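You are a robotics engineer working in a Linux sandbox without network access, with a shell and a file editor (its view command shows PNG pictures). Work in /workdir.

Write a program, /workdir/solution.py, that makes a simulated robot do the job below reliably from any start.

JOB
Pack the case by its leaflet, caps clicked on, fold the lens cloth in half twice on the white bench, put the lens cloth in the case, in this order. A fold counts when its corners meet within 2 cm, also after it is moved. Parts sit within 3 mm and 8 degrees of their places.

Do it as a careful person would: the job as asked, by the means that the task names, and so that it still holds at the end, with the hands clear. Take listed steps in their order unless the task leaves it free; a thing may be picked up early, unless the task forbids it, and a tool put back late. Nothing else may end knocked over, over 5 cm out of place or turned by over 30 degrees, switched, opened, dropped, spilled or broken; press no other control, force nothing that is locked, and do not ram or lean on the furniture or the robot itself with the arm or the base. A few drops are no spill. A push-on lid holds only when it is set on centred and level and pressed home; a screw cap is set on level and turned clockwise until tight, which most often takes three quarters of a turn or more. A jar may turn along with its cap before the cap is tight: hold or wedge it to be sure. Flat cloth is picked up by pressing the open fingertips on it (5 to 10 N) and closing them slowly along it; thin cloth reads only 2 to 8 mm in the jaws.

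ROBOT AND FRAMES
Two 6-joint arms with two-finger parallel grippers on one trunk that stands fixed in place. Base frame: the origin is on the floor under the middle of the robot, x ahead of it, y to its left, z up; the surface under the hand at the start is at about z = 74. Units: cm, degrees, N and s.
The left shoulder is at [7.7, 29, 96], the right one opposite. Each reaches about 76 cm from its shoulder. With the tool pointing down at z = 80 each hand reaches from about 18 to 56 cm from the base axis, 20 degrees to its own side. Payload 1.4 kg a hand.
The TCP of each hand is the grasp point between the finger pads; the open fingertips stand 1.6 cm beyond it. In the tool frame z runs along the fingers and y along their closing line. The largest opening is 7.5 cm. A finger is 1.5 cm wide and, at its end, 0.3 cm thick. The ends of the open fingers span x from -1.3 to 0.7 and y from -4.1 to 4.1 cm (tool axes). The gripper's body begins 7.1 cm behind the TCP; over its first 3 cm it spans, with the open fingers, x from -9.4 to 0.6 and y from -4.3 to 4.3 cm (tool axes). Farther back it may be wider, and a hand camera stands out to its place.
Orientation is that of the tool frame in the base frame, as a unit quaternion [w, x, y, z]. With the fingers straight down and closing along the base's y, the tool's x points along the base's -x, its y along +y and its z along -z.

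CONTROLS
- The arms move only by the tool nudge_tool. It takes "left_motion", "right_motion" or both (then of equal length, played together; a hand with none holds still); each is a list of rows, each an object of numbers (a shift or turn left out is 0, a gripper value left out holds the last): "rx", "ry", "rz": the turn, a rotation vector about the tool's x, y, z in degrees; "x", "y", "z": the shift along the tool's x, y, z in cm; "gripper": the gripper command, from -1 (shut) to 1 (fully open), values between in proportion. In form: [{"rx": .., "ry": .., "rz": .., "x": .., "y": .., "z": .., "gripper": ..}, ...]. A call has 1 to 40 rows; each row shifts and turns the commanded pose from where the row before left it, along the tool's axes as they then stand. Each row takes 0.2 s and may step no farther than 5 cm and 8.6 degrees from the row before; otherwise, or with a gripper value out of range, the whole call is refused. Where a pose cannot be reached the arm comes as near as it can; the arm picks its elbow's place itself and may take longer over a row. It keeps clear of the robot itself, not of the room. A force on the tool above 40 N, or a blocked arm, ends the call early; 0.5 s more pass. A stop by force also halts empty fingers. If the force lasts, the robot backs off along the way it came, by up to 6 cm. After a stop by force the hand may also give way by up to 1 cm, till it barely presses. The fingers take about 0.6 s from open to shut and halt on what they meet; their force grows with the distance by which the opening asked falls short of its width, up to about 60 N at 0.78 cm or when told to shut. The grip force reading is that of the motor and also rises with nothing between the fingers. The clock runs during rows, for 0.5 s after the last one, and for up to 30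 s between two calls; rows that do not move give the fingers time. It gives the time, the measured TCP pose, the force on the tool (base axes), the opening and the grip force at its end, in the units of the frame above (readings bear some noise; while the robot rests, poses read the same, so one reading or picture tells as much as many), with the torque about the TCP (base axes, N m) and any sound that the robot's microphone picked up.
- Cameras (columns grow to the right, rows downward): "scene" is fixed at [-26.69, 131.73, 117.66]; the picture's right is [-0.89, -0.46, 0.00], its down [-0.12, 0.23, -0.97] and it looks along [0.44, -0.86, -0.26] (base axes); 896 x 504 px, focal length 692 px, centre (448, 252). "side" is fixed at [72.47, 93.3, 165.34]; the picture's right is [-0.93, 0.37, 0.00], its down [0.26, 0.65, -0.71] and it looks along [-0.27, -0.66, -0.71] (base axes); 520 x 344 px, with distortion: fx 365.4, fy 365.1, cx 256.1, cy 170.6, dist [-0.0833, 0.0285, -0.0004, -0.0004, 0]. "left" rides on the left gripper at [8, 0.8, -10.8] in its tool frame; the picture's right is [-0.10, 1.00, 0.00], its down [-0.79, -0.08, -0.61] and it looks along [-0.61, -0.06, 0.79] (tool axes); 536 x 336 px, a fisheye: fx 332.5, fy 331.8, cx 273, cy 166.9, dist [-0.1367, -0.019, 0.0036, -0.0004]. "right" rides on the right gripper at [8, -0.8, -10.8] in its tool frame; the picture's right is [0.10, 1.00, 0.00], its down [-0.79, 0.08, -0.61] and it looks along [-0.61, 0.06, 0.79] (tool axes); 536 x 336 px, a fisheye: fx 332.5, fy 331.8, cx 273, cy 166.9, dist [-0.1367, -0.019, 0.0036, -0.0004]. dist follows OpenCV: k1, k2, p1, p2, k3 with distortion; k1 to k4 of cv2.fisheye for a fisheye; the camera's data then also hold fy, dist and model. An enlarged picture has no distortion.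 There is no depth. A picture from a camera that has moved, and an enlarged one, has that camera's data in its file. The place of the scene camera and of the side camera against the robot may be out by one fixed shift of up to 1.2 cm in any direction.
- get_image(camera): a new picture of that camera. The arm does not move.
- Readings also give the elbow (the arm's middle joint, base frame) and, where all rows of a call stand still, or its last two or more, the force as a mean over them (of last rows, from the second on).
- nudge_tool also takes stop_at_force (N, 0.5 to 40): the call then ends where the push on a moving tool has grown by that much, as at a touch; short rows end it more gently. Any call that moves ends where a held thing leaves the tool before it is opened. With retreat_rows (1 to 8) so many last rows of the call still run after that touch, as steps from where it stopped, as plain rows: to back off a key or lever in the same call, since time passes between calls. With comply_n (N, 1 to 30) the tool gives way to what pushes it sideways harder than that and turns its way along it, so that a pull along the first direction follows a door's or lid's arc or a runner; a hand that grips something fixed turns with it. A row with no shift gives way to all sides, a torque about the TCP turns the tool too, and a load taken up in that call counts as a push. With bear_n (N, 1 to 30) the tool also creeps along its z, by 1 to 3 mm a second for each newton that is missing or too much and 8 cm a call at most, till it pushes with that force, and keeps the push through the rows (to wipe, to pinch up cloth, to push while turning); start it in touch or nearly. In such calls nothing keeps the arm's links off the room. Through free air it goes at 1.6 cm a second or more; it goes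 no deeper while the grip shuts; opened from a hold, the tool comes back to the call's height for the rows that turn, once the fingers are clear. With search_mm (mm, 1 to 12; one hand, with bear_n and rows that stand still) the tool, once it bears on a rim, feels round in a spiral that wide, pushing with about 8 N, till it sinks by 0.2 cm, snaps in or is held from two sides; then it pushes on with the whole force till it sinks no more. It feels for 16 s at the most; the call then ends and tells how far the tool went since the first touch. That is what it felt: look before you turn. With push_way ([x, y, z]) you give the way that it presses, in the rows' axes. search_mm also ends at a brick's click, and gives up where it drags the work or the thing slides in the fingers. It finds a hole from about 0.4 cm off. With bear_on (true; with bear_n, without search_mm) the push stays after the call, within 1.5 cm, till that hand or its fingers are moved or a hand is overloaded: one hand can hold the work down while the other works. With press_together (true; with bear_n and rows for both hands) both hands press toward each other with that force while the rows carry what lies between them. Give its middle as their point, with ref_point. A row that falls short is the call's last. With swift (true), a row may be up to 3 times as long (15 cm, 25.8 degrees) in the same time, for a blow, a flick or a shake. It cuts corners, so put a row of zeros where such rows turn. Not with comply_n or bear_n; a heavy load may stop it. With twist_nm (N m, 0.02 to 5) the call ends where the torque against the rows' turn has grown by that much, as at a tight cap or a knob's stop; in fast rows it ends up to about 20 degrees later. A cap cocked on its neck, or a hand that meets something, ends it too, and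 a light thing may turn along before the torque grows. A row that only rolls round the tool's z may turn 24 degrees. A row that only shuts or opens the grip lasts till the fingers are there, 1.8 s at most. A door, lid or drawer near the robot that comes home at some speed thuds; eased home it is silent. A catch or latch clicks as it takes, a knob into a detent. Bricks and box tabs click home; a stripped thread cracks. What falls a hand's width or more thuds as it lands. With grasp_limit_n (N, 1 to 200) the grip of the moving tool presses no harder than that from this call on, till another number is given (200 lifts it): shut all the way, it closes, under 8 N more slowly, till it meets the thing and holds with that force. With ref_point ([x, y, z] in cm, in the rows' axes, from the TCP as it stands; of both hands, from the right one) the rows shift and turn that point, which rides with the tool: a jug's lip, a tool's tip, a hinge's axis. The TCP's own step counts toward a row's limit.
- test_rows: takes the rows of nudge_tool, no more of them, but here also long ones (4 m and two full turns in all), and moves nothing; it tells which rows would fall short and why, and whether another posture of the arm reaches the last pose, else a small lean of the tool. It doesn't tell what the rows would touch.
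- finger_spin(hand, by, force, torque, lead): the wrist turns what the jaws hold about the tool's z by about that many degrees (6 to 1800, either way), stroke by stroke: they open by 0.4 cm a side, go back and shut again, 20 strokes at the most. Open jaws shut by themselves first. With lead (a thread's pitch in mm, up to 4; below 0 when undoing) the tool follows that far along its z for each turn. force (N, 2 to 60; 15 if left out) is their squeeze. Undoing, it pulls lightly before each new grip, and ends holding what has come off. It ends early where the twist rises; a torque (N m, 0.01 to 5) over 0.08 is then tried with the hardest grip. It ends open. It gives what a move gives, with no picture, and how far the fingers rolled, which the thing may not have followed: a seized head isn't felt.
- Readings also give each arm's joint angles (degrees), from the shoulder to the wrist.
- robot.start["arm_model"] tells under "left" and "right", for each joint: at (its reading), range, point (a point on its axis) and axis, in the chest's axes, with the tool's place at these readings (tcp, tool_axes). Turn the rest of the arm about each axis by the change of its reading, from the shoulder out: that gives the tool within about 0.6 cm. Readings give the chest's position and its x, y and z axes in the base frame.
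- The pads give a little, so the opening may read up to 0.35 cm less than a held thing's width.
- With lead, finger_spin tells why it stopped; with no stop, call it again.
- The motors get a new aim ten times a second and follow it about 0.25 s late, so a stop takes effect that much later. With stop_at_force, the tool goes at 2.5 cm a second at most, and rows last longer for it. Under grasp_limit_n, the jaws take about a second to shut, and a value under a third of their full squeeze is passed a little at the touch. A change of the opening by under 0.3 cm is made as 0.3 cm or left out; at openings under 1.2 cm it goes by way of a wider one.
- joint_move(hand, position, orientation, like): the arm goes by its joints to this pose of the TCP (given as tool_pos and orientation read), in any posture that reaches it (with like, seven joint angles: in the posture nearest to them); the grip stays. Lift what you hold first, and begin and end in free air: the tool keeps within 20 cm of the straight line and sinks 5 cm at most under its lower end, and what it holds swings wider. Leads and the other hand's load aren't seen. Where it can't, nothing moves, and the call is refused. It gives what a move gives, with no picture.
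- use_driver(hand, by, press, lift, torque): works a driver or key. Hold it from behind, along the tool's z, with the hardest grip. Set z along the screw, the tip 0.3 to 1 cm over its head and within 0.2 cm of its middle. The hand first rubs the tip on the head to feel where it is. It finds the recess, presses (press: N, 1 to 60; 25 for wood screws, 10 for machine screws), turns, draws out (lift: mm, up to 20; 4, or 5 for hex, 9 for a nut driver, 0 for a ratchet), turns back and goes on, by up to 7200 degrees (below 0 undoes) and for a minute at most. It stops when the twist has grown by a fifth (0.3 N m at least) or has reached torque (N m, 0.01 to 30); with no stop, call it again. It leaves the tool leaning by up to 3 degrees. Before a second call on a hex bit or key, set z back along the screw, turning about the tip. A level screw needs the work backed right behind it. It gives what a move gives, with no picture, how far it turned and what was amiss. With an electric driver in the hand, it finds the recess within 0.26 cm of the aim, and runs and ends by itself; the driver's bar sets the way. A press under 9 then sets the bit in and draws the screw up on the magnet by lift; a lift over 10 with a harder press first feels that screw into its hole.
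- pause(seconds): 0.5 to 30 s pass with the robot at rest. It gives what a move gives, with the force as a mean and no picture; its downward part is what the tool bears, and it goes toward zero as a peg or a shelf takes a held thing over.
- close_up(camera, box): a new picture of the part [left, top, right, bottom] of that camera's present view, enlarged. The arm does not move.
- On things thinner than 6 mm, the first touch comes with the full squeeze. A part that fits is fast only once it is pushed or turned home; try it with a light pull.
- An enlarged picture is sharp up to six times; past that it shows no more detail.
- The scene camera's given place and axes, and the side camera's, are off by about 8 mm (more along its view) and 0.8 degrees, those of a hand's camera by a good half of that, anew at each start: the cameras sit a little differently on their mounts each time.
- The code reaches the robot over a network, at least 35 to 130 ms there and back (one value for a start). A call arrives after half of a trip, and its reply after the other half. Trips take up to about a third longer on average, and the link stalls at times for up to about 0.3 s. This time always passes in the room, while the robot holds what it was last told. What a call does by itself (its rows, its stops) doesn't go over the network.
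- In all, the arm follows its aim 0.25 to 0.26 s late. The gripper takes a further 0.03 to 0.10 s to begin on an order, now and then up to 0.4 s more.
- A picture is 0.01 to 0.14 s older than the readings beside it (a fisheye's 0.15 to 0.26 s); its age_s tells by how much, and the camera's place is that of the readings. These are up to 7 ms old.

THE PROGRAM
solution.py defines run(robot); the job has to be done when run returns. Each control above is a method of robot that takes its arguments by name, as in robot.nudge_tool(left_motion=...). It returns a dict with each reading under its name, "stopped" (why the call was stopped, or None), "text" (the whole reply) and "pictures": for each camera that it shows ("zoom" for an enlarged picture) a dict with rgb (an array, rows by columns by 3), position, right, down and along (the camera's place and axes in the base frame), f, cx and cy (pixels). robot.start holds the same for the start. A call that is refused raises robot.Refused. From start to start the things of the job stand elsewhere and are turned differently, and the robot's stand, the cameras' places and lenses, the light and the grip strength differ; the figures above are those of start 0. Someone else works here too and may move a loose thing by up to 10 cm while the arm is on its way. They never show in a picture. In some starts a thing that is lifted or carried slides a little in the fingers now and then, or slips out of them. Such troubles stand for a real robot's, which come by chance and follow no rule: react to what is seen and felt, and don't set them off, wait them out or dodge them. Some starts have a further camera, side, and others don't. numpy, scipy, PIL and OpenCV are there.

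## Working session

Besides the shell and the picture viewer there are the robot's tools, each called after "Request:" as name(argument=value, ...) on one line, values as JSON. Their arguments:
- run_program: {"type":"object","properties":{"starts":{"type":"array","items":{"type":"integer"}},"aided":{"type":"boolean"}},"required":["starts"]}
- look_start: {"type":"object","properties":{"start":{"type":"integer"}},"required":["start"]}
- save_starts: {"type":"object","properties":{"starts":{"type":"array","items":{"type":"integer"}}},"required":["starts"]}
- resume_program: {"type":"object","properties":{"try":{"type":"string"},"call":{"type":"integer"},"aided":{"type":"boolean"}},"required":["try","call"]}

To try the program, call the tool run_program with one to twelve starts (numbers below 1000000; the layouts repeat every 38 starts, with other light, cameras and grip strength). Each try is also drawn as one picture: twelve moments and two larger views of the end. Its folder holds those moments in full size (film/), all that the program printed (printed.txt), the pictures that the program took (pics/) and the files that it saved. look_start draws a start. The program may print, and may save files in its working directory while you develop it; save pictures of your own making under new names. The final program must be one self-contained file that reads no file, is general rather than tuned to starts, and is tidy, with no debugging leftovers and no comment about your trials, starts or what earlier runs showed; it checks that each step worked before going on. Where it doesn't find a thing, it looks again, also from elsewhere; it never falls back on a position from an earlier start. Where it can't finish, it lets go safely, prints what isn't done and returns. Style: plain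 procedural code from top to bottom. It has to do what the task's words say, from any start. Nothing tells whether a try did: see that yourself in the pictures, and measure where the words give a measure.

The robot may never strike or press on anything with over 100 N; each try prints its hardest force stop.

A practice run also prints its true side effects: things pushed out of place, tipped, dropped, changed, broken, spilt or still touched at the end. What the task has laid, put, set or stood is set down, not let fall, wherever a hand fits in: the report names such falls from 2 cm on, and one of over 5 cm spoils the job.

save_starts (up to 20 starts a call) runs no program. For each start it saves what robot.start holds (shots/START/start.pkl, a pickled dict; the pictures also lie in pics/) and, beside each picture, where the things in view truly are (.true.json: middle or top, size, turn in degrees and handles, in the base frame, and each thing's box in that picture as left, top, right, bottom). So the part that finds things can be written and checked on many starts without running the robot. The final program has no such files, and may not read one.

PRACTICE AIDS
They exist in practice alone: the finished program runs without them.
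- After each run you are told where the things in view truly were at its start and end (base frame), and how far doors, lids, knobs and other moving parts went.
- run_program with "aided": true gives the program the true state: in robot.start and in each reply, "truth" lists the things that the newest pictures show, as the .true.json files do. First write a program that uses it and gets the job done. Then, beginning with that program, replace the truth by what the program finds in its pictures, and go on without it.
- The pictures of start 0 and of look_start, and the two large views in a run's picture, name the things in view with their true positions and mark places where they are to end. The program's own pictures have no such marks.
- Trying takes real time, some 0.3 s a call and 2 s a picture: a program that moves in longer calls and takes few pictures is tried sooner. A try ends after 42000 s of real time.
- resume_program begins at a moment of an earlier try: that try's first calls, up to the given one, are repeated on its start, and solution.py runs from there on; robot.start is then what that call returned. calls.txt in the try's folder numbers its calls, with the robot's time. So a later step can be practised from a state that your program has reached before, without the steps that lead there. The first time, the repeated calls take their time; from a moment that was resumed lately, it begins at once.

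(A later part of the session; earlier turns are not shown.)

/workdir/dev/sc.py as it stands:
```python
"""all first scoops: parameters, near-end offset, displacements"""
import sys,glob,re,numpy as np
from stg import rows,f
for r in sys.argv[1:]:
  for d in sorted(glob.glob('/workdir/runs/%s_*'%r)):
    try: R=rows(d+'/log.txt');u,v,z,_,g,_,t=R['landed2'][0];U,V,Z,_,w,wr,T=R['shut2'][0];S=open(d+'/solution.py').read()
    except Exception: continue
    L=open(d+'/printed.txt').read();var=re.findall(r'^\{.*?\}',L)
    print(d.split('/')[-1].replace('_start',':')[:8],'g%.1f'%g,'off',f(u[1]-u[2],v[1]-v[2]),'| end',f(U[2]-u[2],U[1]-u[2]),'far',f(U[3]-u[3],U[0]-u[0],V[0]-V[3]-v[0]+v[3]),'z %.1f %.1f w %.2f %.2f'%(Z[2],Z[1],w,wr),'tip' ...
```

Request:
run_program(starts=[1315,1338,1341,1335,1334,1360,1353,1376,1379,1373,1372,1398], aided=true)

```text
start 1315: the program ran to its end; ended at 328 s after 158 calls; force stops 0; side effects: none; picture: runs/094_start1315/film.png
truly, at the start (base frame, cm): polish tin middle [35.1, -39.2, 75.6], turned 99.0 degrees; eye loupe middle [44.4, -17.0, 75.8], turned 0.0 degrees; lens brush middle [43.0, -9.6, 77.8], turned -24.0 degrees; dust blower middle [37.4, -20.7, 78.6], turned -95.0 degrees; swab tube middle [32.8, -27.6, 77.5], turned -59.0 degrees; lens cleaner middle [43.8, -31.3, 78.1], turned 73.0 degrees; cleaner cap middle [41.1, 3.3, 75.3], turned -56.0 degrees; swab cap middle [33.9, 7.1, 74.7], turned -25.0 degrees; polish cap middle [33.4, -12.1, 74.6], turned 20.0 degrees; lens cloth middle [51.1, 27.5, 74.0], its own corners [[40.8, 45.5, 74.1], [33.4, 18.4, 74.1], [60.6, 10.4, 74.1], [68.1, 37.5, 74.1]], 100% lying open; white bench top [64.0, 3.5, 74.0], turned -90.0 degrees; case top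 [58.0, -20.9, 74.5], turned -90.0 degrees; blue case middle [58.0, -14.5, 75.2], turned -90.0 degrees
truly, at the end (base frame, cm): polish tin middle [35.1, -39.2, 75.6], turned 99.0 degrees; eye loupe middle [44.4, -17.0, 75.8], turned 0.0 degrees; lens brush middle [43.0, -9.6, 77.8], turned -24.0 degrees; dust blower middle [37.4, -20.7, 78.6], turned -95.0 degrees; swab tube middle [32.8, -27.6, 77.5], turned -59.0 degrees; lens cleaner middle [43.8, -31.3, 78.1], turned 73.0 degrees; cleaner cap middle [41.1, 3.3, 75.3], turned -56.0 degrees; swab cap middle [33.9, 7.1, 74.7], turned -25.0 degrees; polish cap middle [33.4, -12.1, 74.6], turned 20.0 degrees; lens cloth middle [44.0, 24.1, 74.4], its own corners [[50.7, 31.2, 74.2], [51.1, 30.3, 75.0], [50.2, 30.9, 74.7], [50.0, 30.4, 74.1]], 27% lying open; white bench top [64.0, 3.5, 74.0], turned -90.0 degrees; case top [58.0, -20.9, 74.5], turned -90.0 degrees
fold 1 gap 0.6 -0.1 shear -0.4 -0.3 rel2 1.4/1.1

start 1338: the program ran to its end; ended at 408 s after 157 calls; force stops 0; side effects: none; picture: runs/094_start1338/film.png
truly, at the start (base frame, cm): polish tin middle [41.1, -10.8, 75.6], turned -3.0 degrees; eye loupe middle [34.8, -17.7, 75.8], turned 104.0 degrees; lens brush middle [42.3, -1.6, 77.8], turned 65.0 degrees; dust blower middle [47.3, -39.2, 78.6], turned 63.0 degrees; swab tube middle [33.3, -25.3, 77.5], turned -130.0 degrees; lens cleaner middle [42.4, -24.7, 78.1], turned -38.0 degrees; cleaner cap middle [41.7, 9.1, 75.3], turned -91.0 degrees; swab cap middle [32.6, 3.0, 74.7], turned 162.0 degrees; polish cap middle [43.9, -18.2, 74.6], turned 85.0 degrees; lens cloth middle [54.9, 33.3, 74.0], its own corners [[37.9, 45.0, 74.1], [43.1, 17.3, 74.1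], [71.0, 22.0, 74.1], [65.9, 49.7, 74.1]], 100% lying open; white bench top [64.0, 8.5, 74.0], turned -90.0 degrees; case top [58.0, -15.9, 74.5], turned -90.0 degrees; blue case middle [58.0, -9.5, 75.2], turned -90.0 degrees
truly, at the end (base frame, cm): polish tin middle [41.1, -10.8, 75.6], turned -3.0 degrees; eye loupe middle [34.8, -17.7, 75.8], turned 104.0 degrees; lens brush middle [42.3, -1.6, 77.8], turned 65.0 degrees; dust blower middle [47.3, -39.2, 78.6], turned 63.0 degrees; swab tube middle [33.3, -25.3, 77.5], turned -130.0 degrees; lens cleaner middle [42.4, -24.7, 78.1], turned -38.0 degrees; cleaner cap middle [41.7, 9.1, 75.3], turned -91.0 degrees; swab cap middle [32.6, 3.0, 74.7], turned 162.0 degrees; polish cap middle [43.9, -18.2, 74.6], turned 85.0 degrees; lens cloth middle [47.9, 20.3, 74.2], its own corners [[63.7, 23.7, 74.2], [36.1, 29.6, 74.1], [35.4, 29.6, 74.1], [63.0, 23.9, 74.1]], 54% lying open; white bench top [64.0, 8.5, 74.0], turned -90.0 degrees; case top [58.0, -15.9, 74.5], turned -90.0 degrees
fold 1 gap -0.1 0.1 shear -0.7 -0.7 Not done: folding the cloth, putting the cloth in the case, as the cloth does not get folded.

start 1341: the program ran to its end; ended at 289 s after 131 calls; force stops 0; side effects: none; picture: runs/094_start1341/film.png
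truly, at the start (base frame, cm): polish tin middle [38.0, -22.0, 75.6], turned -149.0 degrees; eye loupe middle [39.4, -46.9, 75.8], turned -65.0 degrees; lens brush middle [28.4, -19.5, 77.8], turned 173.0 degrees; dust blower middle [30.0, -39.6, 78.6], turned -156.0 degrees; swab tube middle [38.0, -32.6, 77.5], turned -173.0 degrees; lens cleaner middle [34.2, -14.1, 78.1], turned 105.0 degrees; cleaner cap middle [33.0, -5.1, 75.3], turned 153.0 degrees; swab cap middle [38.8, -6.2, 74.7], turned -56.0 degrees; polish cap middle [29.2, -28.3, 74.6], turned 79.0 degrees; lens cloth middle [51.2, 20.3, 74.0], its own corners [[39.4, 37.3, 74.1], [34.4, 9.7, 74.1], [62.2, 4.1, 74.1], [67.3, 31.7, 74.1]], 100% lying open; white bench top [59.0, -6.5, 74.0], turned -90.0 degrees; case top [53.0, -30.9, 74.5], turned -90.0 degrees; blue case middle [53.0, -24.5, 75.2], turned -90.0 degrees
truly, at the end (base frame, cm): polish tin middle [38.0, -22.0, 75.6], turned -149.0 degrees; eye loupe middle [39.4, -46.9, 75.8], turned -65.0 degrees; lens brush middle [28.4, -19.5, 77.8], turned 173.0 degrees; dust blower middle [30.0, -39.6, 78.6], turned -156.0 degrees; swab tube middle [38.0, -32.6, 77.5], turned -173.0 degrees; lens cleaner middle [34.2, -14.1, 78.1], turned 105.0 degrees; cleaner cap middle [33.0, -5.1, 75.3], turned 153.0 degrees; swab cap middle [38.8, -6.2, 74.7], turned -56.0 degrees; polish cap middle [29.2, -28.3, 74.6], turned 79.0 degrees; lens cloth middle [42.4, 14.4, 74.4], its own corners [[49.4, 20.6, 74.1], [50.1, 20.2, 75.0], [49.6, 20.6, 75.1], [48.3, 19.8, 74.0]], 28% lying open; white bench top [59.0, -6.5, 74.0], turned -90.0 degrees; case top [53.0, -30.9, 74.5], turned -90.0 degrees; lamp hood middle [47.5, 73.0, 76.8], turned -90.0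 degrees; spot lens middle [37.5, 76.5, 74.5], turned -90.0 degrees
fold 1 gap 0.5 -0.1 shear -0.5 -0.5 rel2 2.1/1.8

start 1335: the program ran to its end; ended at 333 s after 147 calls; force stops 0; side effects: none; picture: runs/094_start1335/film.png
truly, at the start (base frame, cm): polish tin middle [38.4, -30.8, 75.6], turned 38.0 degrees; eye loupe middle [37.1, -14.2, 75.8], turned -1.0 degrees; lens brush middle [30.1, -13.9, 77.8], turned -83.0 degrees; dust blower middle [44.8, -44.4, 78.6], turned 178.0 degrees; swab tube middle [28.4, -23.6, 77.5], turned 72.0 degrees; lens cleaner middle [37.7, -4.5, 78.1], turned 145.0 degrees; cleaner cap middle [31.8, 7.7, 75.3], turned 27.0 degrees; swab cap middle [33.0, 2.2, 74.7], turned 22.0 degrees; polish cap middle [36.9, -22.5, 74.6], turned -29.0 degrees; lens cloth middle [47.9, 27.9, 74.0], its own corners [[32.5, 41.6, 74.1], [34.2, 13.5, 74.1], [62.5, 14.7, 74.1], [60.8, 42.8, 74.1]], 100% lying open; white bench top [59.0, 3.5, 74.0], turned -90.0 degrees; case top [53.0, -20.9, 74.5], turned -90.0 degrees; blue case middle [53.0, -14.5, 75.2], turned -90.0 degrees
truly, at the end (base frame, cm): polish tin middle [38.4, -30.8, 75.6], turned 38.0 degrees; eye loupe middle [37.1, -14.2, 75.8], turned -1.0 degrees; lens brush middle [30.1, -13.9, 77.8], turned -83.0 degrees; dust blower middle [44.8, -44.4, 78.6], turned 178.0 degrees; swab tube middle [28.4, -23.6, 77.5], turned 72.0 degrees; lens cleaner middle [37.7, -4.5, 78.1], turned 145.0 degrees; cleaner cap middle [31.8, 7.7, 75.3], turned 27.0 degrees; swab cap middle [33.0, 2.2, 74.7], turned 22.0 degrees; polish cap middle [36.9, -22.5, 74.6], turned -29.0 degrees; lens cloth middle [38.5, 21.8, 74.4], its own corners [[42.1, 30.8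, 74.2], [42.6, 30.4, 74.9], [41.8, 30.4, 74.8], [41.6, 30.1, 74.1]], 27% lying open; white bench top [59.0, 3.5, 74.0], turned -90.0 degrees; case top [53.0, -20.9, 74.5], turned -90.0 degrees
fold 1 gap 0.3 -0.1 shear -0.7 -0.7 rel2 1.3/1.0

start 1334: the program ran to its end; ended at 288 s after 134 calls; force stops 0; side effects: none; picture: runs/094_start1334/film.png
truly, at the start (base frame, cm): polish tin middle [31.2, -34.3, 75.6], turned -82.0 degrees; eye loupe middle [37.9, -22.4, 75.8], turned -93.0 degrees; lens brush middle [37.7, -28.2, 77.8], turned 51.0 degrees; dust blower middle [34.0, -43.2, 78.6], turned 106.0 degrees; swab tube middle [38.0, -8.8, 77.5], turned -84.0 degrees; lens cleaner middle [29.7, -26.4, 78.1], turned -116.0 degrees; cleaner cap middle [36.3, -3.0, 75.3], turned 171.0 degrees; swab cap middle [28.4, -4.0, 74.7], turned -64.0 degrees; polish cap middle [29.4, -19.3, 74.6], turned -78.0 degrees; lens cloth middle [47.6, 25.7, 74.0], its own corners [[33.2, 40.5, 74.1], [32.8, 12.4, 74.1], [61.1, 11.4, 74.1], [61.6, 39.5, 74.1]], 100% lying open; white bench top [59.0, -1.5, 74.0], turned -90.0 degrees; case top [53.0, -25.9, 74.5], turned -90.0 degrees; blue case middle [53.0, -19.5, 75.2], turned -90.0 degrees
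truly, at the end (base frame, cm): polish tin middle [31.2, -34.3, 75.6], turned -82.0 degrees; eye loupe middle [37.9, -22.4, 75.8], turned -93.0 degrees; lens brush middle [37.7, -28.2, 77.8], turned 51.0 degrees; dust blower middle [34.0, -43.2, 78.6], turned 106.0 degrees; swab tube middle [38.0, -8.8, 77.5], turned -84.0 degrees; lens cleaner middle [29.7, -26.4, 78.1], turned -116.0 degrees; cleaner cap middle [36.3, -3.0, 75.3], turned 171.0 degrees; swab cap middle [28.4, -4.0, 74.7], turned -64.0 degrees; polish cap middle [29.4, -19.3, 74.6], turned -78.0 degrees; lens cloth middle [37.6, 20.0, 74.4], its own corners [[38.0, 29.8, 74.1], [37.8, 29.5, 75.5], [36.7, 29.3, 75.1], [40.6, 27.7, 74.1]], 28% lying open; white bench top [59.0, -1.5, 74.0], turned -90.0 degrees; case top [53.0, -25.9, 74.5], turned -90.0 degrees; lamp hood middle [47.5, 78.0, 76.8], turned -90.0 degrees
fold 1 gap 0.9 -0.1 shear -0.2 -0.3 rel2 4.3/4.2

start 1360: the program ran to its end; ended at 306 s after 154 calls; force stops 0; side effects: none; picture: runs/094_start1360/film.png
truly, at the start (base frame, cm): polish tin middle [40.2, -47.1, 75.6], turned -83.0 degrees; eye loupe middle [38.0, -30.1, 75.8], turned 155.0 degrees; lens brush middle [36.6, -22.4, 77.8], turned -58.0 degrees; dust blower middle [31.2, -43.0, 78.6], turned -77.0 degrees; swab tube middle [24.5, -21.0, 77.5], turned 141.0 degrees; lens cleaner middle [35.8, -13.5, 78.1], turned 143.0 degrees; cleaner cap middle [41.7, -3.5, 75.3], turned -29.0 degrees; swab cap middle [30.8, -3.3, 74.7], turned 1.0 degrees; polish cap middle [30.8, -22.9, 74.6], turned -96.0 degrees; lens cloth middle [46.5, 15.8, 74.0], its own corners [[27.8, 24.5, 74.1], [37.6, -1.7, 74.1], [64.3, 7.4, 74.1], [54.6, 33.8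, 74.1]], 100% lying open; white bench top [59.0, -6.5, 74.0], turned -90.0 degrees; case top [53.0, -30.9, 74.5], turned -90.0 degrees; blue case middle [53.0, -24.5, 75.2], turned -90.0 degrees
truly, at the end (base frame, cm): polish tin middle [40.2, -47.1, 75.6], turned -83.0 degrees; eye loupe middle [38.0, -30.1, 75.8], turned 155.0 degrees; lens brush middle [36.6, -22.4, 77.8], turned -58.0 degrees; dust blower middle [31.2, -43.0, 78.6], turned -77.0 degrees; swab tube middle [24.5, -21.0, 77.5], turned 141.0 degrees; lens cleaner middle [35.8, -13.5, 78.1], turned 143.0 degrees; cleaner cap middle [41.7, -3.5, 75.3], turned -29.0 degrees; swab cap middle [30.8, -3.3, 74.7], turned 1.0 degrees; polish cap middle [30.8, -22.9, 74.6], turned -96.0 degrees; lens cloth middle [43.3, 18.5, 74.4], its own corners [[49.9, 25.9, 74.1], [50.4, 25.6, 75.2], [47.9, 25.7, 74.3], [50.7, 21.8, 74.1]], 28% lying open; white bench top [59.0, -6.5, 74.0], turned -90.0 degrees; case top [53.0, -30.9, 74.5], turned -90.0 degrees; lamp hood middle [47.5, 73.0, 76.8], turned -90.0 degrees; spot lens middle [37.5, 76.5, 74.5], turned -90.0 degrees
fold 1 gap -0.3 -0.4 shear -0.5 -0.6 rel2 4.8/4.8

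start 1353: the program ran to its end; ended at 397 s after 152 calls; force stops 0; side effects: none; picture: runs/094_start1353/film.png
truly, at the start (base frame, cm): polish tin middle [35.1, -39.2, 75.6], turned 99.0 degrees; eye loupe middle [44.4, -17.0, 75.8], turned 0.0 degrees; lens brush middle [43.0, -9.6, 77.8], turned -24.0 degrees; dust blower middle [37.4, -20.7, 78.6], turned -95.0 degrees; swab tube middle [32.8, -27.6, 77.5], turned -59.0 degrees; lens cleaner middle [43.8, -31.3, 78.1], turned 73.0 degrees; cleaner cap middle [41.1, 3.3, 75.3], turned -56.0 degrees; swab cap middle [33.9, 7.1, 74.7], turned -25.0 degrees; polish cap middle [33.4, -12.1, 74.6], turned 20.0 degrees; lens cloth middle [51.1, 27.5, 74.0], its own corners [[40.8, 45.5, 74.1], [33.4, 18.4, 74.1], [60.6, 10.4, 74.1], [68.1, 37.5, 74.1]], 100% lying open; white bench top [64.0, 3.5, 74.0], turned -90.0 degrees; case top [58.0, -20.9, 74.5], turned -90.0 degrees; blue case middle [58.0, -14.5, 75.2], turned -90.0 degrees
truly, at the end (base frame, cm): polish tin middle [35.1, -39.2, 75.6], turned 99.0 degrees; eye loupe middle [44.4, -17.0, 75.8], turned 0.0 degrees; lens brush middle [43.0, -9.6, 77.8], turned -24.0 degrees; dust blower middle [37.4, -20.7, 78.6], turned -95.0 degrees; swab tube middle [32.8, -27.6, 77.5], turned -59.0 degrees; lens cleaner middle [43.8, -31.3, 78.1], turned 73.0 degrees; cleaner cap middle [41.1, 3.3, 75.3], turned -56.0 degrees; swab cap middle [33.9, 7.1, 74.7], turned -25.0 degrees; polish cap middle [33.4, -12.1, 74.6], turned 20.0 degrees; lens cloth middle [48.3, 17.1, 74.2], its own corners [[64.2, 20.2, 74.1], [36.7, 26.3, 74.2], [35.7, 26.6, 74.1], [63.1, 20.5, 74.1]], 54% lying open; white bench top [64.0, 3.5, 74.0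], turned -90.0 degrees; case top [58.0, -20.9, 74.5], turned -90.0 degrees
fold 1 gap -0.1 -0.1 shear -1.1 -1.0 Not done: folding the cloth, putting the cloth in the case, as the cloth does not get folded.

start 1376: the program ran to its end; ended at 420 s after 155 calls; force stops 0; side effects: none; picture: runs/094_start1376/film.png
truly, at the start (base frame, cm): polish tin middle [41.1, -10.8, 75.6], turned -3.0 degrees; eye loupe middle [34.8, -17.7, 75.8], turned 104.0 degrees; lens brush middle [42.3, -1.6, 77.8], turned 65.0 degrees; dust blower middle [47.3, -39.2, 78.6], turned 63.0 degrees; swab tube middle [33.3, -25.3, 77.5], turned -130.0 degrees; lens cleaner middle [42.4, -24.7, 78.1], turned -38.0 degrees; cleaner cap middle [41.7, 9.1, 75.3], turned -91.0 degrees; swab cap middle [32.6, 3.0, 74.7], turned 162.0 degrees; polish cap middle [43.9, -18.2, 74.6], turned 85.0 degrees; lens cloth middle [54.9, 33.3, 74.0], its own corners [[37.9, 45.0, 74.1], [43.1, 17.3, 74.1], [71.0, 22.0, 74.1], [65.9, 49.7, 74.1]], 100% lying open; white bench top [64.0, 8.5, 74.0], turned -90.0 degrees; case top [58.0, -15.9, 74.5], turned -90.0 degrees; blue case middle [58.0, -9.5, 75.2], turned -90.0 degrees
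truly, at the end (base frame, cm): polish tin middle [41.1, -10.8, 75.6], turned -3.0 degrees; eye loupe middle [34.8, -17.7, 75.8], turned 104.0 degrees; lens brush middle [42.3, -1.6, 77.8], turned 65.0 degrees; dust blower middle [47.3, -39.2, 78.6], turned 63.0 degrees; swab tube middle [33.3, -25.3, 77.5], turned -130.0 degrees; lens cleaner middle [42.4, -24.7, 78.1], turned -38.0 degrees; cleaner cap middle [41.7, 9.1, 75.3], turned -91.0 degrees; swab cap middle [32.6, 3.0, 74.7], turned 162.0 degrees; polish cap middle [43.9, -18.2, 74.6], turned 85.0 degrees; lens cloth middle [48.1, 20.3, 74.2], its own corners [[63.9, 24.0, 74.2], [36.3, 29.5, 74.1], [35.6, 29.5, 74.1], [63.1, 23.8, 74.1]], 54% lying open; white bench top [64.0, 8.5, 74.0], turned -90.0 degrees; case top [58.0, -15.9, 74.5], turned -90.0 degrees
fold 1 gap 0.4 0.1 shear -0.7 -0.7 Not done: folding the cloth, putting the cloth in the case, as the cloth does not get folded.

start 1379: the program ran to its end; ended at 299 s after 140 calls; force stops 0; side effects: none; picture: runs/094_start1379/film.png
truly, at the start (base frame, cm): polish tin middle [38.0, -22.0, 75.6], turned -149.0 degrees; eye loupe middle [39.4, -46.9, 75.8], turned -65.0 degrees; lens brush middle [28.4, -19.5, 77.8], turned 173.0 degrees; dust blower middle [30.0, -39.6, 78.6], turned -156.0 degrees; swab tube middle [38.0, -32.6, 77.5], turned -173.0 degrees; lens cleaner middle [34.2, -14.1, 78.1], turned 105.0 degrees; cleaner cap middle [33.0, -5.1, 75.3], turned 153.0 degrees; swab cap middle [38.8, -6.2, 74.7], turned -56.0 degrees; polish cap middle [29.2, -28.3, 74.6], turned 79.0 degrees; lens cloth middle [51.2, 20.3, 74.0], its own corners [[39.4, 37.3, 74.1], [34.4, 9.7, 74.1], [62.2, 4.1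, 74.1], [67.3, 31.7, 74.1]], 100% lying open; white bench top [59.0, -6.5, 74.0], turned -90.0 degrees; case top [53.0, -30.9, 74.5], turned -90.0 degrees; blue case middle [53.0, -24.5, 75.2], turned -90.0 degrees
truly, at the end (base frame, cm): polish tin middle [38.0, -22.0, 75.6], turned -149.0 degrees; eye loupe middle [39.4, -46.9, 75.8], turned -65.0 degrees; lens brush middle [28.4, -19.5, 77.8], turned 173.0 degrees; dust blower middle [30.0, -39.6, 78.6], turned -156.0 degrees; swab tube middle [38.0, -32.6, 77.5], turned -173.0 degrees; lens cleaner middle [34.2, -14.1, 78.1], turned 105.0 degrees; cleaner cap middle [33.0, -5.1, 75.3], turned 153.0 degrees; swab cap middle [38.8, -6.2, 74.7], turned -56.0 degrees; polish cap middle [29.2, -28.3, 74.6], turned 79.0 degrees; lens cloth middle [42.5, 14.5, 74.4], its own corners [[49.6, 20.6, 74.1], [50.6, 20.6, 74.2], [49.0, 20.7, 74.8], [48.9, 19.3, 74.1]], 29% lying open; white bench top [59.0, -6.5, 74.0], turned -90.0 degrees; case top [53.0, -30.9, 74.5], turned -90.0 degrees; lamp hood middle [47.5, 73.0, 76.8], turned -90.0 degrees
fold 1 gap 0.0 -0.0 shear -0.7 -0.8 rel2 2.1/2.1

start 1373: the program ran to its end; ended at 321 s after 148 calls; force stops 0; side effects: none; picture: runs/094_start1373/film.png
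truly, at the start (base frame, cm): polish tin middle [38.4, -30.8, 75.6], turned 38.0 degrees; eye loupe middle [37.1, -14.2, 75.8], turned -1.0 degrees; lens brush middle [30.1, -13.9, 77.8], turned -83.0 degrees; dust blower middle [44.8, -44.4, 78.6], turned 178.0 degrees; swab tube middle [28.4, -23.6, 77.5], turned 72.0 degrees; lens cleaner middle [37.7, -4.5, 78.1], turned 145.0 degrees; cleaner cap middle [31.8, 7.7, 75.3], turned 27.0 degrees; swab cap middle [33.0, 2.2, 74.7], turned 22.0 degrees; polish cap middle [36.9, -22.5, 74.6], turned -29.0 degrees; lens cloth middle [47.9, 27.9, 74.0], its own corners [[32.5, 41.6, 74.1], [34.2, 13.5, 74.1], [62.5, 14.7, 74.1], [60.8, 42.8, 74.1]], 100% lying open; white bench top [59.0, 3.5, 74.0], turned -90.0 degrees; case top [53.0, -20.9, 74.5], turned -90.0 degrees; blue case middle [53.0, -14.5, 75.2], turned -90.0 degrees
truly, at the end (base frame, cm): polish tin middle [38.4, -30.8, 75.6], turned 38.0 degrees; eye loupe middle [37.1, -14.2, 75.8], turned -1.0 degrees; lens brush middle [30.1, -13.9, 77.8], turned -83.0 degrees; dust blower middle [44.8, -44.4, 78.6], turned 178.0 degrees; swab tube middle [28.4, -23.6, 77.5], turned 72.0 degrees; lens cleaner middle [37.7, -4.5, 78.1], turned 145.0 degrees; cleaner cap middle [31.8, 7.7, 75.3], turned 27.0 degrees; swab cap middle [33.0, 2.2, 74.7], turned 22.0 degrees; polish cap middle [36.9, -22.5, 74.6], turned -29.0 degrees; lens cloth middle [44.4, 24.4, 74.4], its own corners [[48.6, 33.6, 74.2], [48.0, 32.7, 75.2], [46.8, 32.8, 75.1], [47.8, 32.6, 74.1]], 28% lying open; white bench top [59.0, 3.5, 74.0], turned -90.0 degrees; case top [53.0, -20.9, 74.5], turned -90.0 degrees
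fold 1 gap 0.2 0.0 shear -0.6 -0.6 rel2 2.2/2.0

start 1372: the program ran to its end; ended at 304 s after 141 calls; force stops 0; side effects: none; picture: runs/094_start1372/film.png
truly, at the start (base frame, cm): polish tin middle [31.2, -34.3, 75.6], turned -82.0 degrees; eye loupe middle [37.9, -22.4, 75.8], turned -93.0 degrees; lens brush middle [37.7, -28.2, 77.8], turned 51.0 degrees; dust blower middle [34.0, -43.2, 78.6], turned 106.0 degrees; swab tube middle [38.0, -8.8, 77.5], turned -84.0 degrees; lens cleaner middle [29.7, -26.4, 78.1], turned -116.0 degrees; cleaner cap middle [36.3, -3.0, 75.3], turned 171.0 degrees; swab cap middle [28.4, -4.0, 74.7], turned -64.0 degrees; polish cap middle [29.4, -19.3, 74.6], turned -78.0 degrees; lens cloth middle [47.6, 25.7, 74.0], its own corners [[33.2, 40.5, 74.1], [32.8, 12.4, 74.1], [61.1, 11.4, 74.1], [61.6, 39.5, 74.1]], 100% lying open; white bench top [59.0, -1.5, 74.0], turned -90.0 degrees; case top [53.0, -25.9, 74.5], turned -90.0 degrees; blue case middle [53.0, -19.5, 75.2], turned -90.0 degrees
truly, at the end (base frame, cm): polish tin middle [31.2, -34.3, 75.6], turned -82.0 degrees; eye loupe middle [37.9, -22.4, 75.8], turned -93.0 degrees; lens brush middle [37.7, -28.2, 77.8], turned 51.0 degrees; dust blower middle [34.0, -43.2, 78.6], turned 106.0 degrees; swab tube middle [38.0, -8.8, 77.5], turned -84.0 degrees; lens cleaner middle [29.7, -26.4, 78.1], turned -116.0 degrees; cleaner cap middle [36.3, -3.0, 75.3], turned 171.0 degrees; swab cap middle [28.4, -4.0, 74.7], turned -64.0 degrees; polish cap middle [29.4, -19.3, 74.6], turned -78.0 degrees; lens cloth middle [39.7, 20.3, 74.4], its own corners [[44.1, 28.9, 74.2], [44.3, 28.6, 75.1], [43.7, 28.7, 75.1], [43.7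, 27.8, 74.1]], 28% lying open; white bench top [59.0, -1.5, 74.0], turned -90.0 degrees; case top [53.0, -25.9, 74.5], turned -90.0 degrees; lamp hood middle [47.5, 78.0, 76.8], turned -90.0 degrees
fold 1 gap 0.4 0.0 shear -0.7 -0.5 rel2 1.4/1.2

start 1398: the program ran to its end; ended at 292 s after 134 calls; force stops 0; side effects: none; picture: runs/094_start1398/film.png
truly, at the start (base frame, cm): polish tin middle [40.2, -47.1, 75.6], turned -83.0 degrees; eye loupe middle [38.0, -30.1, 75.8], turned 155.0 degrees; lens brush middle [36.6, -22.4, 77.8], turned -58.0 degrees; dust blower middle [31.2, -43.0, 78.6], turned -77.0 degrees; swab tube middle [24.5, -21.0, 77.5], turned 141.0 degrees; lens cleaner middle [35.8, -13.5, 78.1], turned 143.0 degrees; cleaner cap middle [41.7, -3.5, 75.3], turned -29.0 degrees; swab cap middle [30.8, -3.3, 74.7], turned 1.0 degrees; polish cap middle [30.8, -22.9, 74.6], turned -96.0 degrees; lens cloth middle [46.5, 15.8, 74.0], its own corners [[27.8, 24.5, 74.1], [37.6, -1.7, 74.1], [64.3, 7.4, 74.1], [54.6, 33.8, 74.1]], 100% lying open; white bench top [59.0, -6.5, 74.0], turned -90.0 degrees; case top [53.0, -30.9, 74.5], turned -90.0 degrees; blue case middle [53.0, -24.5, 75.2], turned -90.0 degrees
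truly, at the end (base frame, cm): polish tin middle [40.2, -47.1, 75.6], turned -83.0 degrees; eye loupe middle [38.0, -30.1, 75.8], turned 155.0 degrees; lens brush middle [36.6, -22.4, 77.8], turned -58.0 degrees; dust blower middle [31.2, -43.0, 78.6], turned -77.0 degrees; swab tube middle [24.5, -21.0, 77.5], turned 141.0 degrees; lens cleaner middle [35.8, -13.5, 78.1], turned 143.0 degrees; cleaner cap middle [41.7, -3.5, 75.3], turned -29.0 degrees; swab cap middle [30.8, -3.3, 74.7], turned 1.0 degrees; polish cap middle [30.8, -22.9, 74.6], turned -96.0 degrees; lens cloth middle [43.0, 15.4, 74.4], its own corners [[50.4, 21.2, 74.2], [50.8, 21.0, 75.0], [50.2, 21.7, 75.0], [49.6, 20.8, 74.1]], 28% lying open; white bench top [59.0, -6.5, 74.0], turned -90.0 degrees; case top [53.0, -30.9, 74.5], turned -90.0 degrees; lamp hood middle [47.5, 73.0, 76.8], turned -90.0 degrees; spot lens middle [37.5, 76.5, 74.5], turned -90.0 degrees
fold 1 gap 0.1 -0.3 shear -0.5 -0.5 rel2 1.5/1.2
```

```bash
cd /workdir/dev; python3 sc.py 094; python3 stg.py 094 | cut -c1-230; grep -A30 "STAGE STRIP" ../runs/094_start1338/log.txt | cut -c1-200 | head -24
```

```text
094:1315 g4.7 off +.3 -.1 | end +2.8 +2.8 far -.3 -.4 -.1 z 0.1 0.3 w 0.27 0.27 tip +1.8
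094:1334 g4.7 off +.3 -.1 | end +3.0 +2.9 far -.5 -2.0 +2.2 z 0.1 0.7 w 0.25 0.47 tip +1.7
094:1335 g4.7 off +.7 -.1 | end +2.9 +2.2 far -.4 -.6 +.2 z 0.0 0.5 w 0.24 0.24 tip +1.6
094:1341 g4.6 off +.5 -.1 | end +2.6 +2.7 far -.5 -.7 +.2 z 0.1 0.4 w 0.35 0.26 tip +1.6
094:1360 g4.7 off +.6 -.4 | end +2.1 +2.4 far -.6 -.6 +.5 z 0.1 0.1 w 0.15 0.27 tip +1.4
094:1372 g4.7 off +.5 +.0 | end +2.6 +2.6 far -.3 -.7 +.5 z 0.0 0.4 w 0.24 0.24 tip +1.5
094:1373 g4.7 off +.6 +.0 | end +3.0 +2.9 far -.3 -.5 +.2 z 0.0 0.4 w 0.26 0.26 tip +1.7
094:1379 g4.7 off +.8 -.0 | end +2.7 +2.7 far -.3 -.6 +.8 z 0.1 1.8 w 0.18 0.27 tip +1.9
094:1398 g4.7 off +.5 -.3 | end +2.6 +2.6 far -.4 -.7 +.3 z 0.1 0.4 w 0.27 0.41 tip +1.5
094:1315 |st +.4 +.7 n -.1 |sh +.3 +.6 z 0.3 0.1 w 0.27 0.27 |wa +.2 +.7 |rel 03 +.6 +.8 12 +.9 -.6 P +.3 -.2 z 1.0 0.7 = 1.4
094:1334 |st +.2 +.9 n -.1 |sh -1.3 +3.1 z 0.7 0.1 w 0.25 0.47 |wa -1.2 +3.1 |rel 03 -1.7 +2.9 12 +1.1 -.1 P -1.7 +1.3 z 1.5 1.1 = 4.3
094:1335 |st +.6 +.3 n -.1 |sh +.4 +.5 z 0.5 0.0 w 0.24 0.24 |wa +.3 +.4 |rel 03 +.6 +.6 12 +.7 -.1 P +.4 -.2 z 0.9 0.8 = 1.3
094:1338 |st +.7 -.1 n +.1
094:1341 |st +.5 +.5 n -.1 |sh +.3 +.7 z 0.4 0.1 w 0.35 0.26 |wa +.3 +.8 |rel 03 +.9 +1.0 12 +.6 -.3 P +.9 +.4 z 1.0 1.1 = 2.1
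094:1353 |st +1.1 -.1 n -.1
094:1360 |st +.4 -.3 n -.4 |sh -2.1 +3.5 z 1.9 0.1 w 0.18 0.27 |wa -2.0 +3.6 |rel 03 -1.7 +3.9 12 +2.5 +.5 P -1.5 +1.5 z 1.2 0.3 = 4.8
094:1372 |st +.6 +.4 n +.0 |sh +.2 +.9 z 0.4 0.0 w 0.24 0.24 |wa +.0 +1.0 |rel 03 +.6 +1.0 12 +.6 -.2 P +.1 +.3 z 1.1 1.1 = 1.4
094:1373 |st +.6 +.2 n +.0 |sh +.4 +.4 z 0.4 0.0 w 0.26 0.26 |wa +.5 +.5 |rel 03 +.8 +1.0 12 +1.2 -.1 P -.8 -.3 z 1.2 1.1 = 2.2
094:1376 |st +.7 +.3 n +.1
094:1379 |st +.7 +.0 n -.0 |sh +.4 +.8 z 1.8 0.1 w 0.18 0.27 |wa +.0 +1.3 |rel 03 +.5 +1.5 12 +1.6 +.2 P +.5 +.8 z 0.2 0.8 = 2.1
094:1398 |st +.5 +.1 n -.3 |sh +.2 +.4 z 0.4 0.1 w 0.27 0.41 |wa +.2 +.3 |rel 03 +.7 +.5 12 +.8 -.6 P +.3 +.5 z 1.0 1.0 = 1.5
STAGE STRIP call 89 220.6 399 (array([47.78, 20.76]), 78.81120300292969, 14.284966468811035, 28.595609664916992)
strip   u [28.9  0.7  0.  28.2] v [0.  0.1 0.  0.1] z [0.2 0.1 0.1 0.1] max 28.9 w 7.48 7.46 [  1.4 -12.4  16.6] 89
cost fold the strip 228.7
  TROUBLE <run_path>.Trouble: there is no way to fold the strip
STAGE STRIP call 95 242.5 420 (array([47.75, 20.64]), 78.58415985107422, 14.332843780517578, 28.553050994873047)
strip   u [28.9  0.7  0.  28.2] v [0.  0.1 0.  0.1] z [0.2 0.1 0.1 0.1] max 28.9 w 7.48 7.46 [ 14.5 -12.9  16.3] 95
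cost fold the strip 228.7
  TROUBLE <run_path>.Trouble: there is no way to fold the strip
STAGE STRIP call 101 264.8 438 (array([47.8 , 20.65]), 78.81120300292969, 14.284966468811035, 28.50128173828125)
strip   u [28.9  0.7  0.  28.2] v [0.  0.1 0.  0.1] z [0.2 0.1 0.1 0.1] max 28.9 w 7.48 7.46 [ 15.1 -13.6  16.2] 101
cost fold the strip 228.6
  TROUBLE <run_path>.Trouble: there is no way to fold the strip
STAGE STRIP call 107 287.1 455 (array([47.8 , 20.78]), 78.79405212402344, 14.329700469970703, 28.546316146850586)
strip   u [28.9  0.7  0.  28.2] v [0.  0.1 0.  0.1] z [0.2 0.1 0.1 0.1] max 28.9 w 7.48 7.46 [  2.5 -13.7  16.5] 107
cost fold the strip 228.7
  TROUBLE <run_path>.Trouble: there is no way to fold the strip
STAGE STRIP call 113 309.1 471 (array([47.78, 20.64]), 78.69007110595703, 14.404826164245605, 28.525188446044922)
strip   u [28.9  0.7  0.  28.2] v [0.  0.1 0.  0.1] z [0.2 0.1 0.1 0.1] max 28.9 w 7.48 7.46 [ 15.  -13.4  16.4] 113
cost fold the strip 228.7
  TROUBLE <run_path>.Trouble: there is no way to fold the strip
STAGE STRIP call 119 331.5 488 (array([47.79, 20.76]), 78.79405212402344, 14.281116485595703, 28.52781105041504)
strip   u [28.9  0.7  0.  28.2] v [0.  0.1 0.  0.1] z [0.2 0.1 0.1 0.1] max 28.9 w 7.48 7.46 [  2.7 -13.9  16.6] 119
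cost fold the strip 228.7
  TROUBLE <run_path>.Trouble: there is no way to fold the strip
```

```bash
cd /workdir/dev; cat cl.py; for s in 1334 1360 1379; do grep "landed2\|shut2\|lifted2\|behind" ../runs/094_start$s/log.txt | cut -c1-170; done
```

```text
"""python3 cl.py run n0 n1: per-call tips, widths, corners"""
from tv import *
VS,C=load(sys.argv[1])
for i in range(int(sys.argv[2]),int(sys.argv[3])+1):
    c=C[i-1]
    if not c: continue
    W['reply']=c
    print(i,c['time_s'],*['%s w%.2f f%s'%((tool_now(h)@TIP)[:3,3].round(1),c[h+'_width'],np.round(c[h+'_wrist_force']).astype(int)) for h in SIDE],'' if 'corners' not in c else (c['corners']-[0,0,74]).round(1).tolist(),c['stopped'] and 'STOP' or '')
landed2 u [28.4  0.3  0.  28.2] v [ 0.4 -0.1  0.  -0.5] z [0.2 0.2 0.1 0.1] max 28.4 w 4.65 4.68 [ 0.6 -1.1 -0.3] 91
shut2   u [26.4  2.9  3.  27.7] v [ 2.5 -0.7 -0.6 -0.6] z [0.1 0.7 0.1 0.1] max 24.7 w 0.25 0.47 [ 2.3 -1.6 -0.2] 97
aim behind 0.0
lifted2 u [26.5  3.5  3.7 27.7] v [ 2.4 -0.8 -0.8 -0.6] z [0.1 4.8 4.2 0.1] max 24.6 w 0.25 0.47 [ 3.2 -1.6  3.9] 99
landed2 u [28.6  0.6  0.  28.2] v [-0.3 -0.4  0.  -0. ] z [0.2 0.2 0.1 0.1] max 28.6 w 4.67 4.66 [ 0.9 -1.6 -0.3] 94
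shut2   u [28.   2.4  2.1 27.6] v [ 0.  -0.9 -0.2 -0.2] z [0.2 0.1 0.1 0.1] max 25.9 w 0.15 0.27 [ 2.3 -1.6 -0.2] 100
aim behind 0.46
lifted2 u [27.7  3.1 -0.1 27.6] v [ 0.2 -0.9 -1.7 -0.1] z [0.2 4.  0.1 0.1] max 27.9 w 0.15 0.27 [ 2.9 -1.6  3.7] 102
landed2 u [26.8  0.3 -0.4 27.6] v [ 1.7 -1.2 -0.7 -0.2] z [0.1 0.8 0.1 0.1] max 27.9 w 4.73 0.27 [ 0.6 -1.9 -0.2] 112
shut2   u [25.3  2.2  2.1 27.4] v [ 3.5 -1.9 -0.4  0. ] z [0.1 1.9 0.1 0.1] max 25.4 w 0.18 0.27 [ 2.  -2.  -0.2] 116
aim behind 0.0
lifted2 u [25.3  2.7  2.8 27.3] v [ 3.5 -1.8 -0.4  0.1] z [0.1 5.8 4.  0.1] max 25.3 w 0.18 0.27 [ 2.7 -1.9  3.6] 118
landed2 u [28.9  0.8  0.  28.2] v [-0. -0.  0. -0.] z [0.2 0.2 0.1 0.1] max 28.9 w 4.68 4.65 [ 1.2 -0.7 -0.8] 95
shut2   u [28.3  2.7  2.7 27.9] v [ 0.6 -1.  -0.3 -0.2] z [0.2 1.8 0.1 0.1] max 25.7 w 0.18 0.27 [ 3.1 -0.9 -0.7] 101
aim behind 0.0
lifted2 u [27.9  3.5  3.6 27.9] v [ 1.1 -0.9 -0.2 -0.2] z [0.1 5.6 3.9 0.1] max 25.1 w 0.18 0.27 [ 3.8 -0.9  3.2] 103
```

```bash
cd /workdir/dev; python3 cl.py 094_start1334 90 97 | cut -c1-260; python3 cl.py 094_start1372 $(grep -m1 landed2 ../runs/094_start1372/log.txt | awk '{print $NF, $NF+6}') | cut -c1-260; for f in x1*.py x2*.py x3*.py x4*.py x5*.py; do echo "$f: $(grep -m2 '"""\|^def ' $f | tr '\n' ' ' | cut -c1-130)"; done
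```

```text
90 221.7 [27.8 19.8 73.8] w4.68 f[-4  5 14] [31.7  8.8 74.1] w4.68 f[0 1 9] [[53.5, 30.5, 0.2], [27.1, 20.7, 0.2], [26.8, 20.7, 0.1], [53.6, 29.6, 0.1]] 
91 223.1 [27.7 19.9 73.7] w4.65 f[-2  3 14] [31.7  8.8 74.1] w4.68 f[0 0 8] [[53.5, 30.5, 0.2], [27.1, 20.7, 0.2], [26.8, 20.7, 0.1], [53.6, 29.6, 0.1]] 
92 225.8 [29.3 20.4 73.6] w1.43 f[-2  0 12] [33.   9.1 73.9] w1.49 f[-5 -3 10] [[53.0, 30.4, 0.2], [28.9, 21.0, 0.4], [28.9, 21.0, 0.1], [53.2, 29.5, 0.1]] 
93 227.2 [29.3 20.4 73.6] w1.43 f[-5 -1 12] [32.9  9.2 74.1] w1.52 f[-3 -1  3] [[53.0, 30.4, 0.2], [28.9, 21.0, 0.4], [28.9, 21.0, 0.1], [53.2, 29.5, 0.1]] 
94 228.6 [29.3 20.1 73.7] w1.46 f[-2  2  4] [32.9  9.2 74.1] w1.52 f[-2 -2  4] [[53.0, 30.4, 0.2], [28.9, 21.0, 0.5], [28.8, 20.9, 0.1], [53.2, 29.5, 0.1]] 
95 234.4 [29.5 20.1 73.8] w0.25 f[0 0 4] [33.   9.3 74.1] w0.47 f[-1 -2  2] [[51.0, 31.8, 0.1], [29.7, 21.1, 0.7], [29.8, 21.1, 0.1], [53.1, 29.3, 0.1]] 
96 235.8 [29.5 20.1 73.8] w0.25 f[ 0 -1  3] [33.   9.3 74.2] w0.47 f[-1  0  1] [[51.0, 31.8, 0.1], [29.7, 21.1, 0.7], [29.8, 21.1, 0.1], [53.1, 29.3, 0.1]] 
97 237.2 [29.5 20.  73.8] w0.25 f[0 0 2] [33.   9.3 74.2] w0.47 f[-1 -1  0] [[50.9, 31.8, 0.1], [29.8, 21.0, 0.7], [29.8, 21.1, 0.1], [53.1, 29.3, 0.1]] 
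98 232.8 [30.5 22.9 73.7] w4.68 f[1 1 5] [32.2 12.4 74.2] w4.68 f[1 0 9] [[58.4, 28.3, 0.2], [30.5, 24.1, 0.2], [30.0, 24.0, 0.1], [57.8, 27.8, 0.1]] 
99 235.8 [31.8 23.1 73.6] w1.60 f[-5 -1 12] [33.7 12.3 74.1] w1.36 f[-1  0  6] [[57.9, 28.3, 0.2], [31.7, 24.1, 0.6], [31.9, 24.2, 0.1], [57.6, 27.7, 0.1]] 
100 237.7 [31.8 23.1 73.6] w1.60 f[-4  0 11] [33.7 12.5 74.3] w1.36 f[1 1 1] [[57.9, 28.3, 0.2], [31.8, 24.1, 0.6], [31.9, 24.1, 0.1], [57.6, 27.7, 0.1]] 
101 239.8 [31.8 23.  73.7] w1.56 f[0 1 2] [33.6 12.5 74.3] w1.34 f[ 0 -1  4] [[57.9, 28.3, 0.2], [31.8, 24.0, 0.6], [31.9, 24.1, 0.1], [57.6, 27.7, 0.1]] 
102 241.0 [32.  23.  73.7] w0.24 f[1 0 4] [33.7 12.5 74.3] w0.26 f[0 0 3] [[57.6, 28.6, 0.2], [32.6, 24.1, 0.4], [32.6, 24.2, 0.0], [57.6, 27.7, 0.1]] 
103 242.4 [32.  23.  73.7] w0.24 f[1 0 5] [33.8 12.6 74.4] w0.24 f[ 1  1 -1] [[57.6, 28.6, 0.2], [32.6, 24.1, 0.4], [32.6, 24.2, 0.0], [57.6, 27.7, 0.1]] 
104 243.8 [32.  23.  73.7] w0.24 f[0 0 0] [33.8 12.7 74.4] w0.24 f[-2 -2  1] [[57.6, 28.6, 0.2], [32.6, 24.1, 0.4], [32.6, 24.2, 0.0], [57.6, 27.7, 0.1]] 
x1.py: def begin(robot): def pack_view(v): 
x10.py: def note(tag): pass def probe(hand,n): 
x11.py: def fmt(x): return np.round(np.array(x,float),2) if not isinstance(x,str) and x is not None else x def note(tag): 
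x12.py: def note(tag): def vary(down): return down 
x13.py: def note(tag): pass def uv(tag,pic=False): 
x14.py: def edge_pinch(h,down,u,width,force,lead,show): def edge_unpinch(h,u,width,force,lead): 
x15.py: def edge_pinch(h,down,u,width,force,lead,show=False): def run(robot): 
x16.py: def uv(tag,pic=False): def note(tag): 
x17.py: def run(robot): def pinch(downs,width,force): 
x18.py: def asym(h,down,u,width,force,lead,show): def run(robot): 
x19.py: def run(robot): 
x2.py: def begin(robot): def pack_view(v): 
x20.py: def run(robot): 
x21.py: def run(robot): 
x22.py: def run(robot): 
x23.py: def note(tag): def run(robot): 
x24.py: def note(tag): def tagged(tag,hand,pts,r=3.5): 
x25.py: def note(tag): pass def lean_of(h,line=0): 
x26.py: def run(robot): 
x27.py: def run(robot): 
x28.py: def run(robot): 
x29.py: def fold_second(piece): def run(robot): 
x3.py: def run(robot): 
x30.py: def at(u,v): return np.r_[FR['o']+u*FR['u']+v*FR['v'],BENCH] def knock(u,v,gape,F,pitch=8): 
x31.py: def run(robot): 
x32.py: def insert(hand,name,place): def note(tag): 
x4.py: def press(hand,grip,force): def run(robot): 
x40.py: def run(robot): 
x41.py: def pinch(hands,width,force,sweep=None): 
x5.py: def run(robot): 
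x50.py: def fold_cloth(): 
x51.py: def trial(piece): 
x52.py: def uvz(): def fold_second(piece): 
```

```bash
cd /workdir/dev; ls ../runs/094_start1372/ ../runs/094_start1372/pics | head -60; cat mont.py | head -20; grep -A30 "way2" ../runs/094_start1372/log.txt | cut -c1-170
```

```text
../runs/094_start1372/:
calls.txt
d.pkl
film
film.png
log.txt
pics
printed.txt
solution.py
z00_rel2.png

../runs/094_start1372/pics:
000_left.json
000_left.png
000_right.json
000_right.png
000_scene.json
000_scene.png
000_side.json
000_side.png
006_right.json
006_right.png
008_right.json
008_right.png
011_right.json
011_right.png
014_right.json
014_right.png
016_right.json
016_right.png
019_right.json
019_right.png
021_right.json
021_right.png
024_right.json
024_right.png
028_left.json
028_left.png
030_left.json
030_left.png
033_left.json
033_left.png
035_left.json
035_left.png
038_left.json
038_left.png
040_left.json
040_left.png
043_left.json
043_left.png
044_scene.json
044_scene.png
046_left.json
046_left.png
049_left.json
049_left.png
051_left.json
051_left.png
052_scene.json
052_scene.png
import sys,cv2,numpy as np
def mont(files,cols,out,scale=1.0,labels=None):
    ims=[cv2.imread(f) if isinstance(f,str) else f for f in files]
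    h=max(i.shape[0] for i in ims);w=max(i.shape[1] for i in ims)
    rows=(len(ims)+cols-1)//cols
    M=np.zeros((rows*h,cols*w,3),np.uint8)
    for k,i in enumerate(ims):
        i=i.copy()
        l=labels[k] if labels else (files[k][-28:] if isinstance(files[k],str) else str(k))
        cv2.putText(i,str(l),(4,14),0,0.45,(0,0,0),3);cv2.putText(i,str(l),(4,14),0,0.45,(255,255,255),1)
        M[k//cols*h:k//cols*h+i.shape[0],k%cols*w:k%cols*w+i.shape[1]]=i
    if scale!=1:M=cv2.resize(M,None,fx=scale,fy=scale,interpolation=cv2.INTER_AREA if scale<1 else cv2.INTER_CUBIC)
    cv2.imwrite(out,M)
if __name__=='__main__':
    mont(sys.argv[4:],int(sys.argv[1]),sys.argv[3],float(sys.argv[2]))
way2    u [13.9 -1.1 -1.  13.9] v [ 2.5 -0.4 -0.3  1.5] z [ 0.2 10.8 10.4  0.1] max 18.5 w 0.24 0.24 [-1.6 -1.3 10. ] 108
aim far [44.26 28.39] [42.5  29.04] 2.1
aim far [42.5  29.04] [42.63 29.16] 2.1
aim far [42.63 29.16] [42.93 28.9 ] 2.1
aim far [42.93 28.9 ] None 2.1
laid2   u [14.7 11.  11.  13.9] v [2.3 1.6 1.6 1.4] z [0.2 1.3 1.  0.1] max 3.9 w 0.24 0.24 [10.4  0.4  0.6] 116
stroked2 u [14.6 15.  14.3 14. ] v [2.7 2.2 2.6 1.7] z [0.1 0.5 0.5 0. ] max 1.2 w 3.36 3.44 [14.7  0.3 -0.2] 118
stroked2 u [14.7 14.7 13.7 14. ] v [2.8 2.3 2.6 1.8] z [0.2 1.1 1.5 0.1] max 1.6 w 3.36 3.44 [14.5  0.3  2.2] 119
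borne2  u [14.6 15.  14.3 14. ] v [2.7 2.3 2.7 1.7] z [0.1 0.4 0.4 0. ] max 1.2 w 3.36 3.44 [11.1  0.5 -0.3] 123
nipped2 u [14.3 14.7 13.5 13.8] v [2.8 2.2 2.7 1.8] z [0.1 0.6 0.3 0. ] max 1.3 w 1.78 3.44 [11.   0.4 -0.3] 124
opened2 u [14.7 15.1 14.5 14.1] v [2.7 2.3 2.6 1.7] z [0.1 0.3 0.4 0. ] max 1.2 w 3.38 3.44 [11.2  0.3 -0.2] 126
rel2    u [14.7 14.8 14.2 14.1] v [2.8 2.5 2.7 1.8] z [0.2 1.1 1.1 0.1] max 1.4 w 3.4 3.44 [10.9  0.3  6.8] 127
STAGE PACKET call 132 296.3 586 (array([38.96, 20.49]), 108.43494987487793, 14.520817756652832, 13.809305191040039)
```

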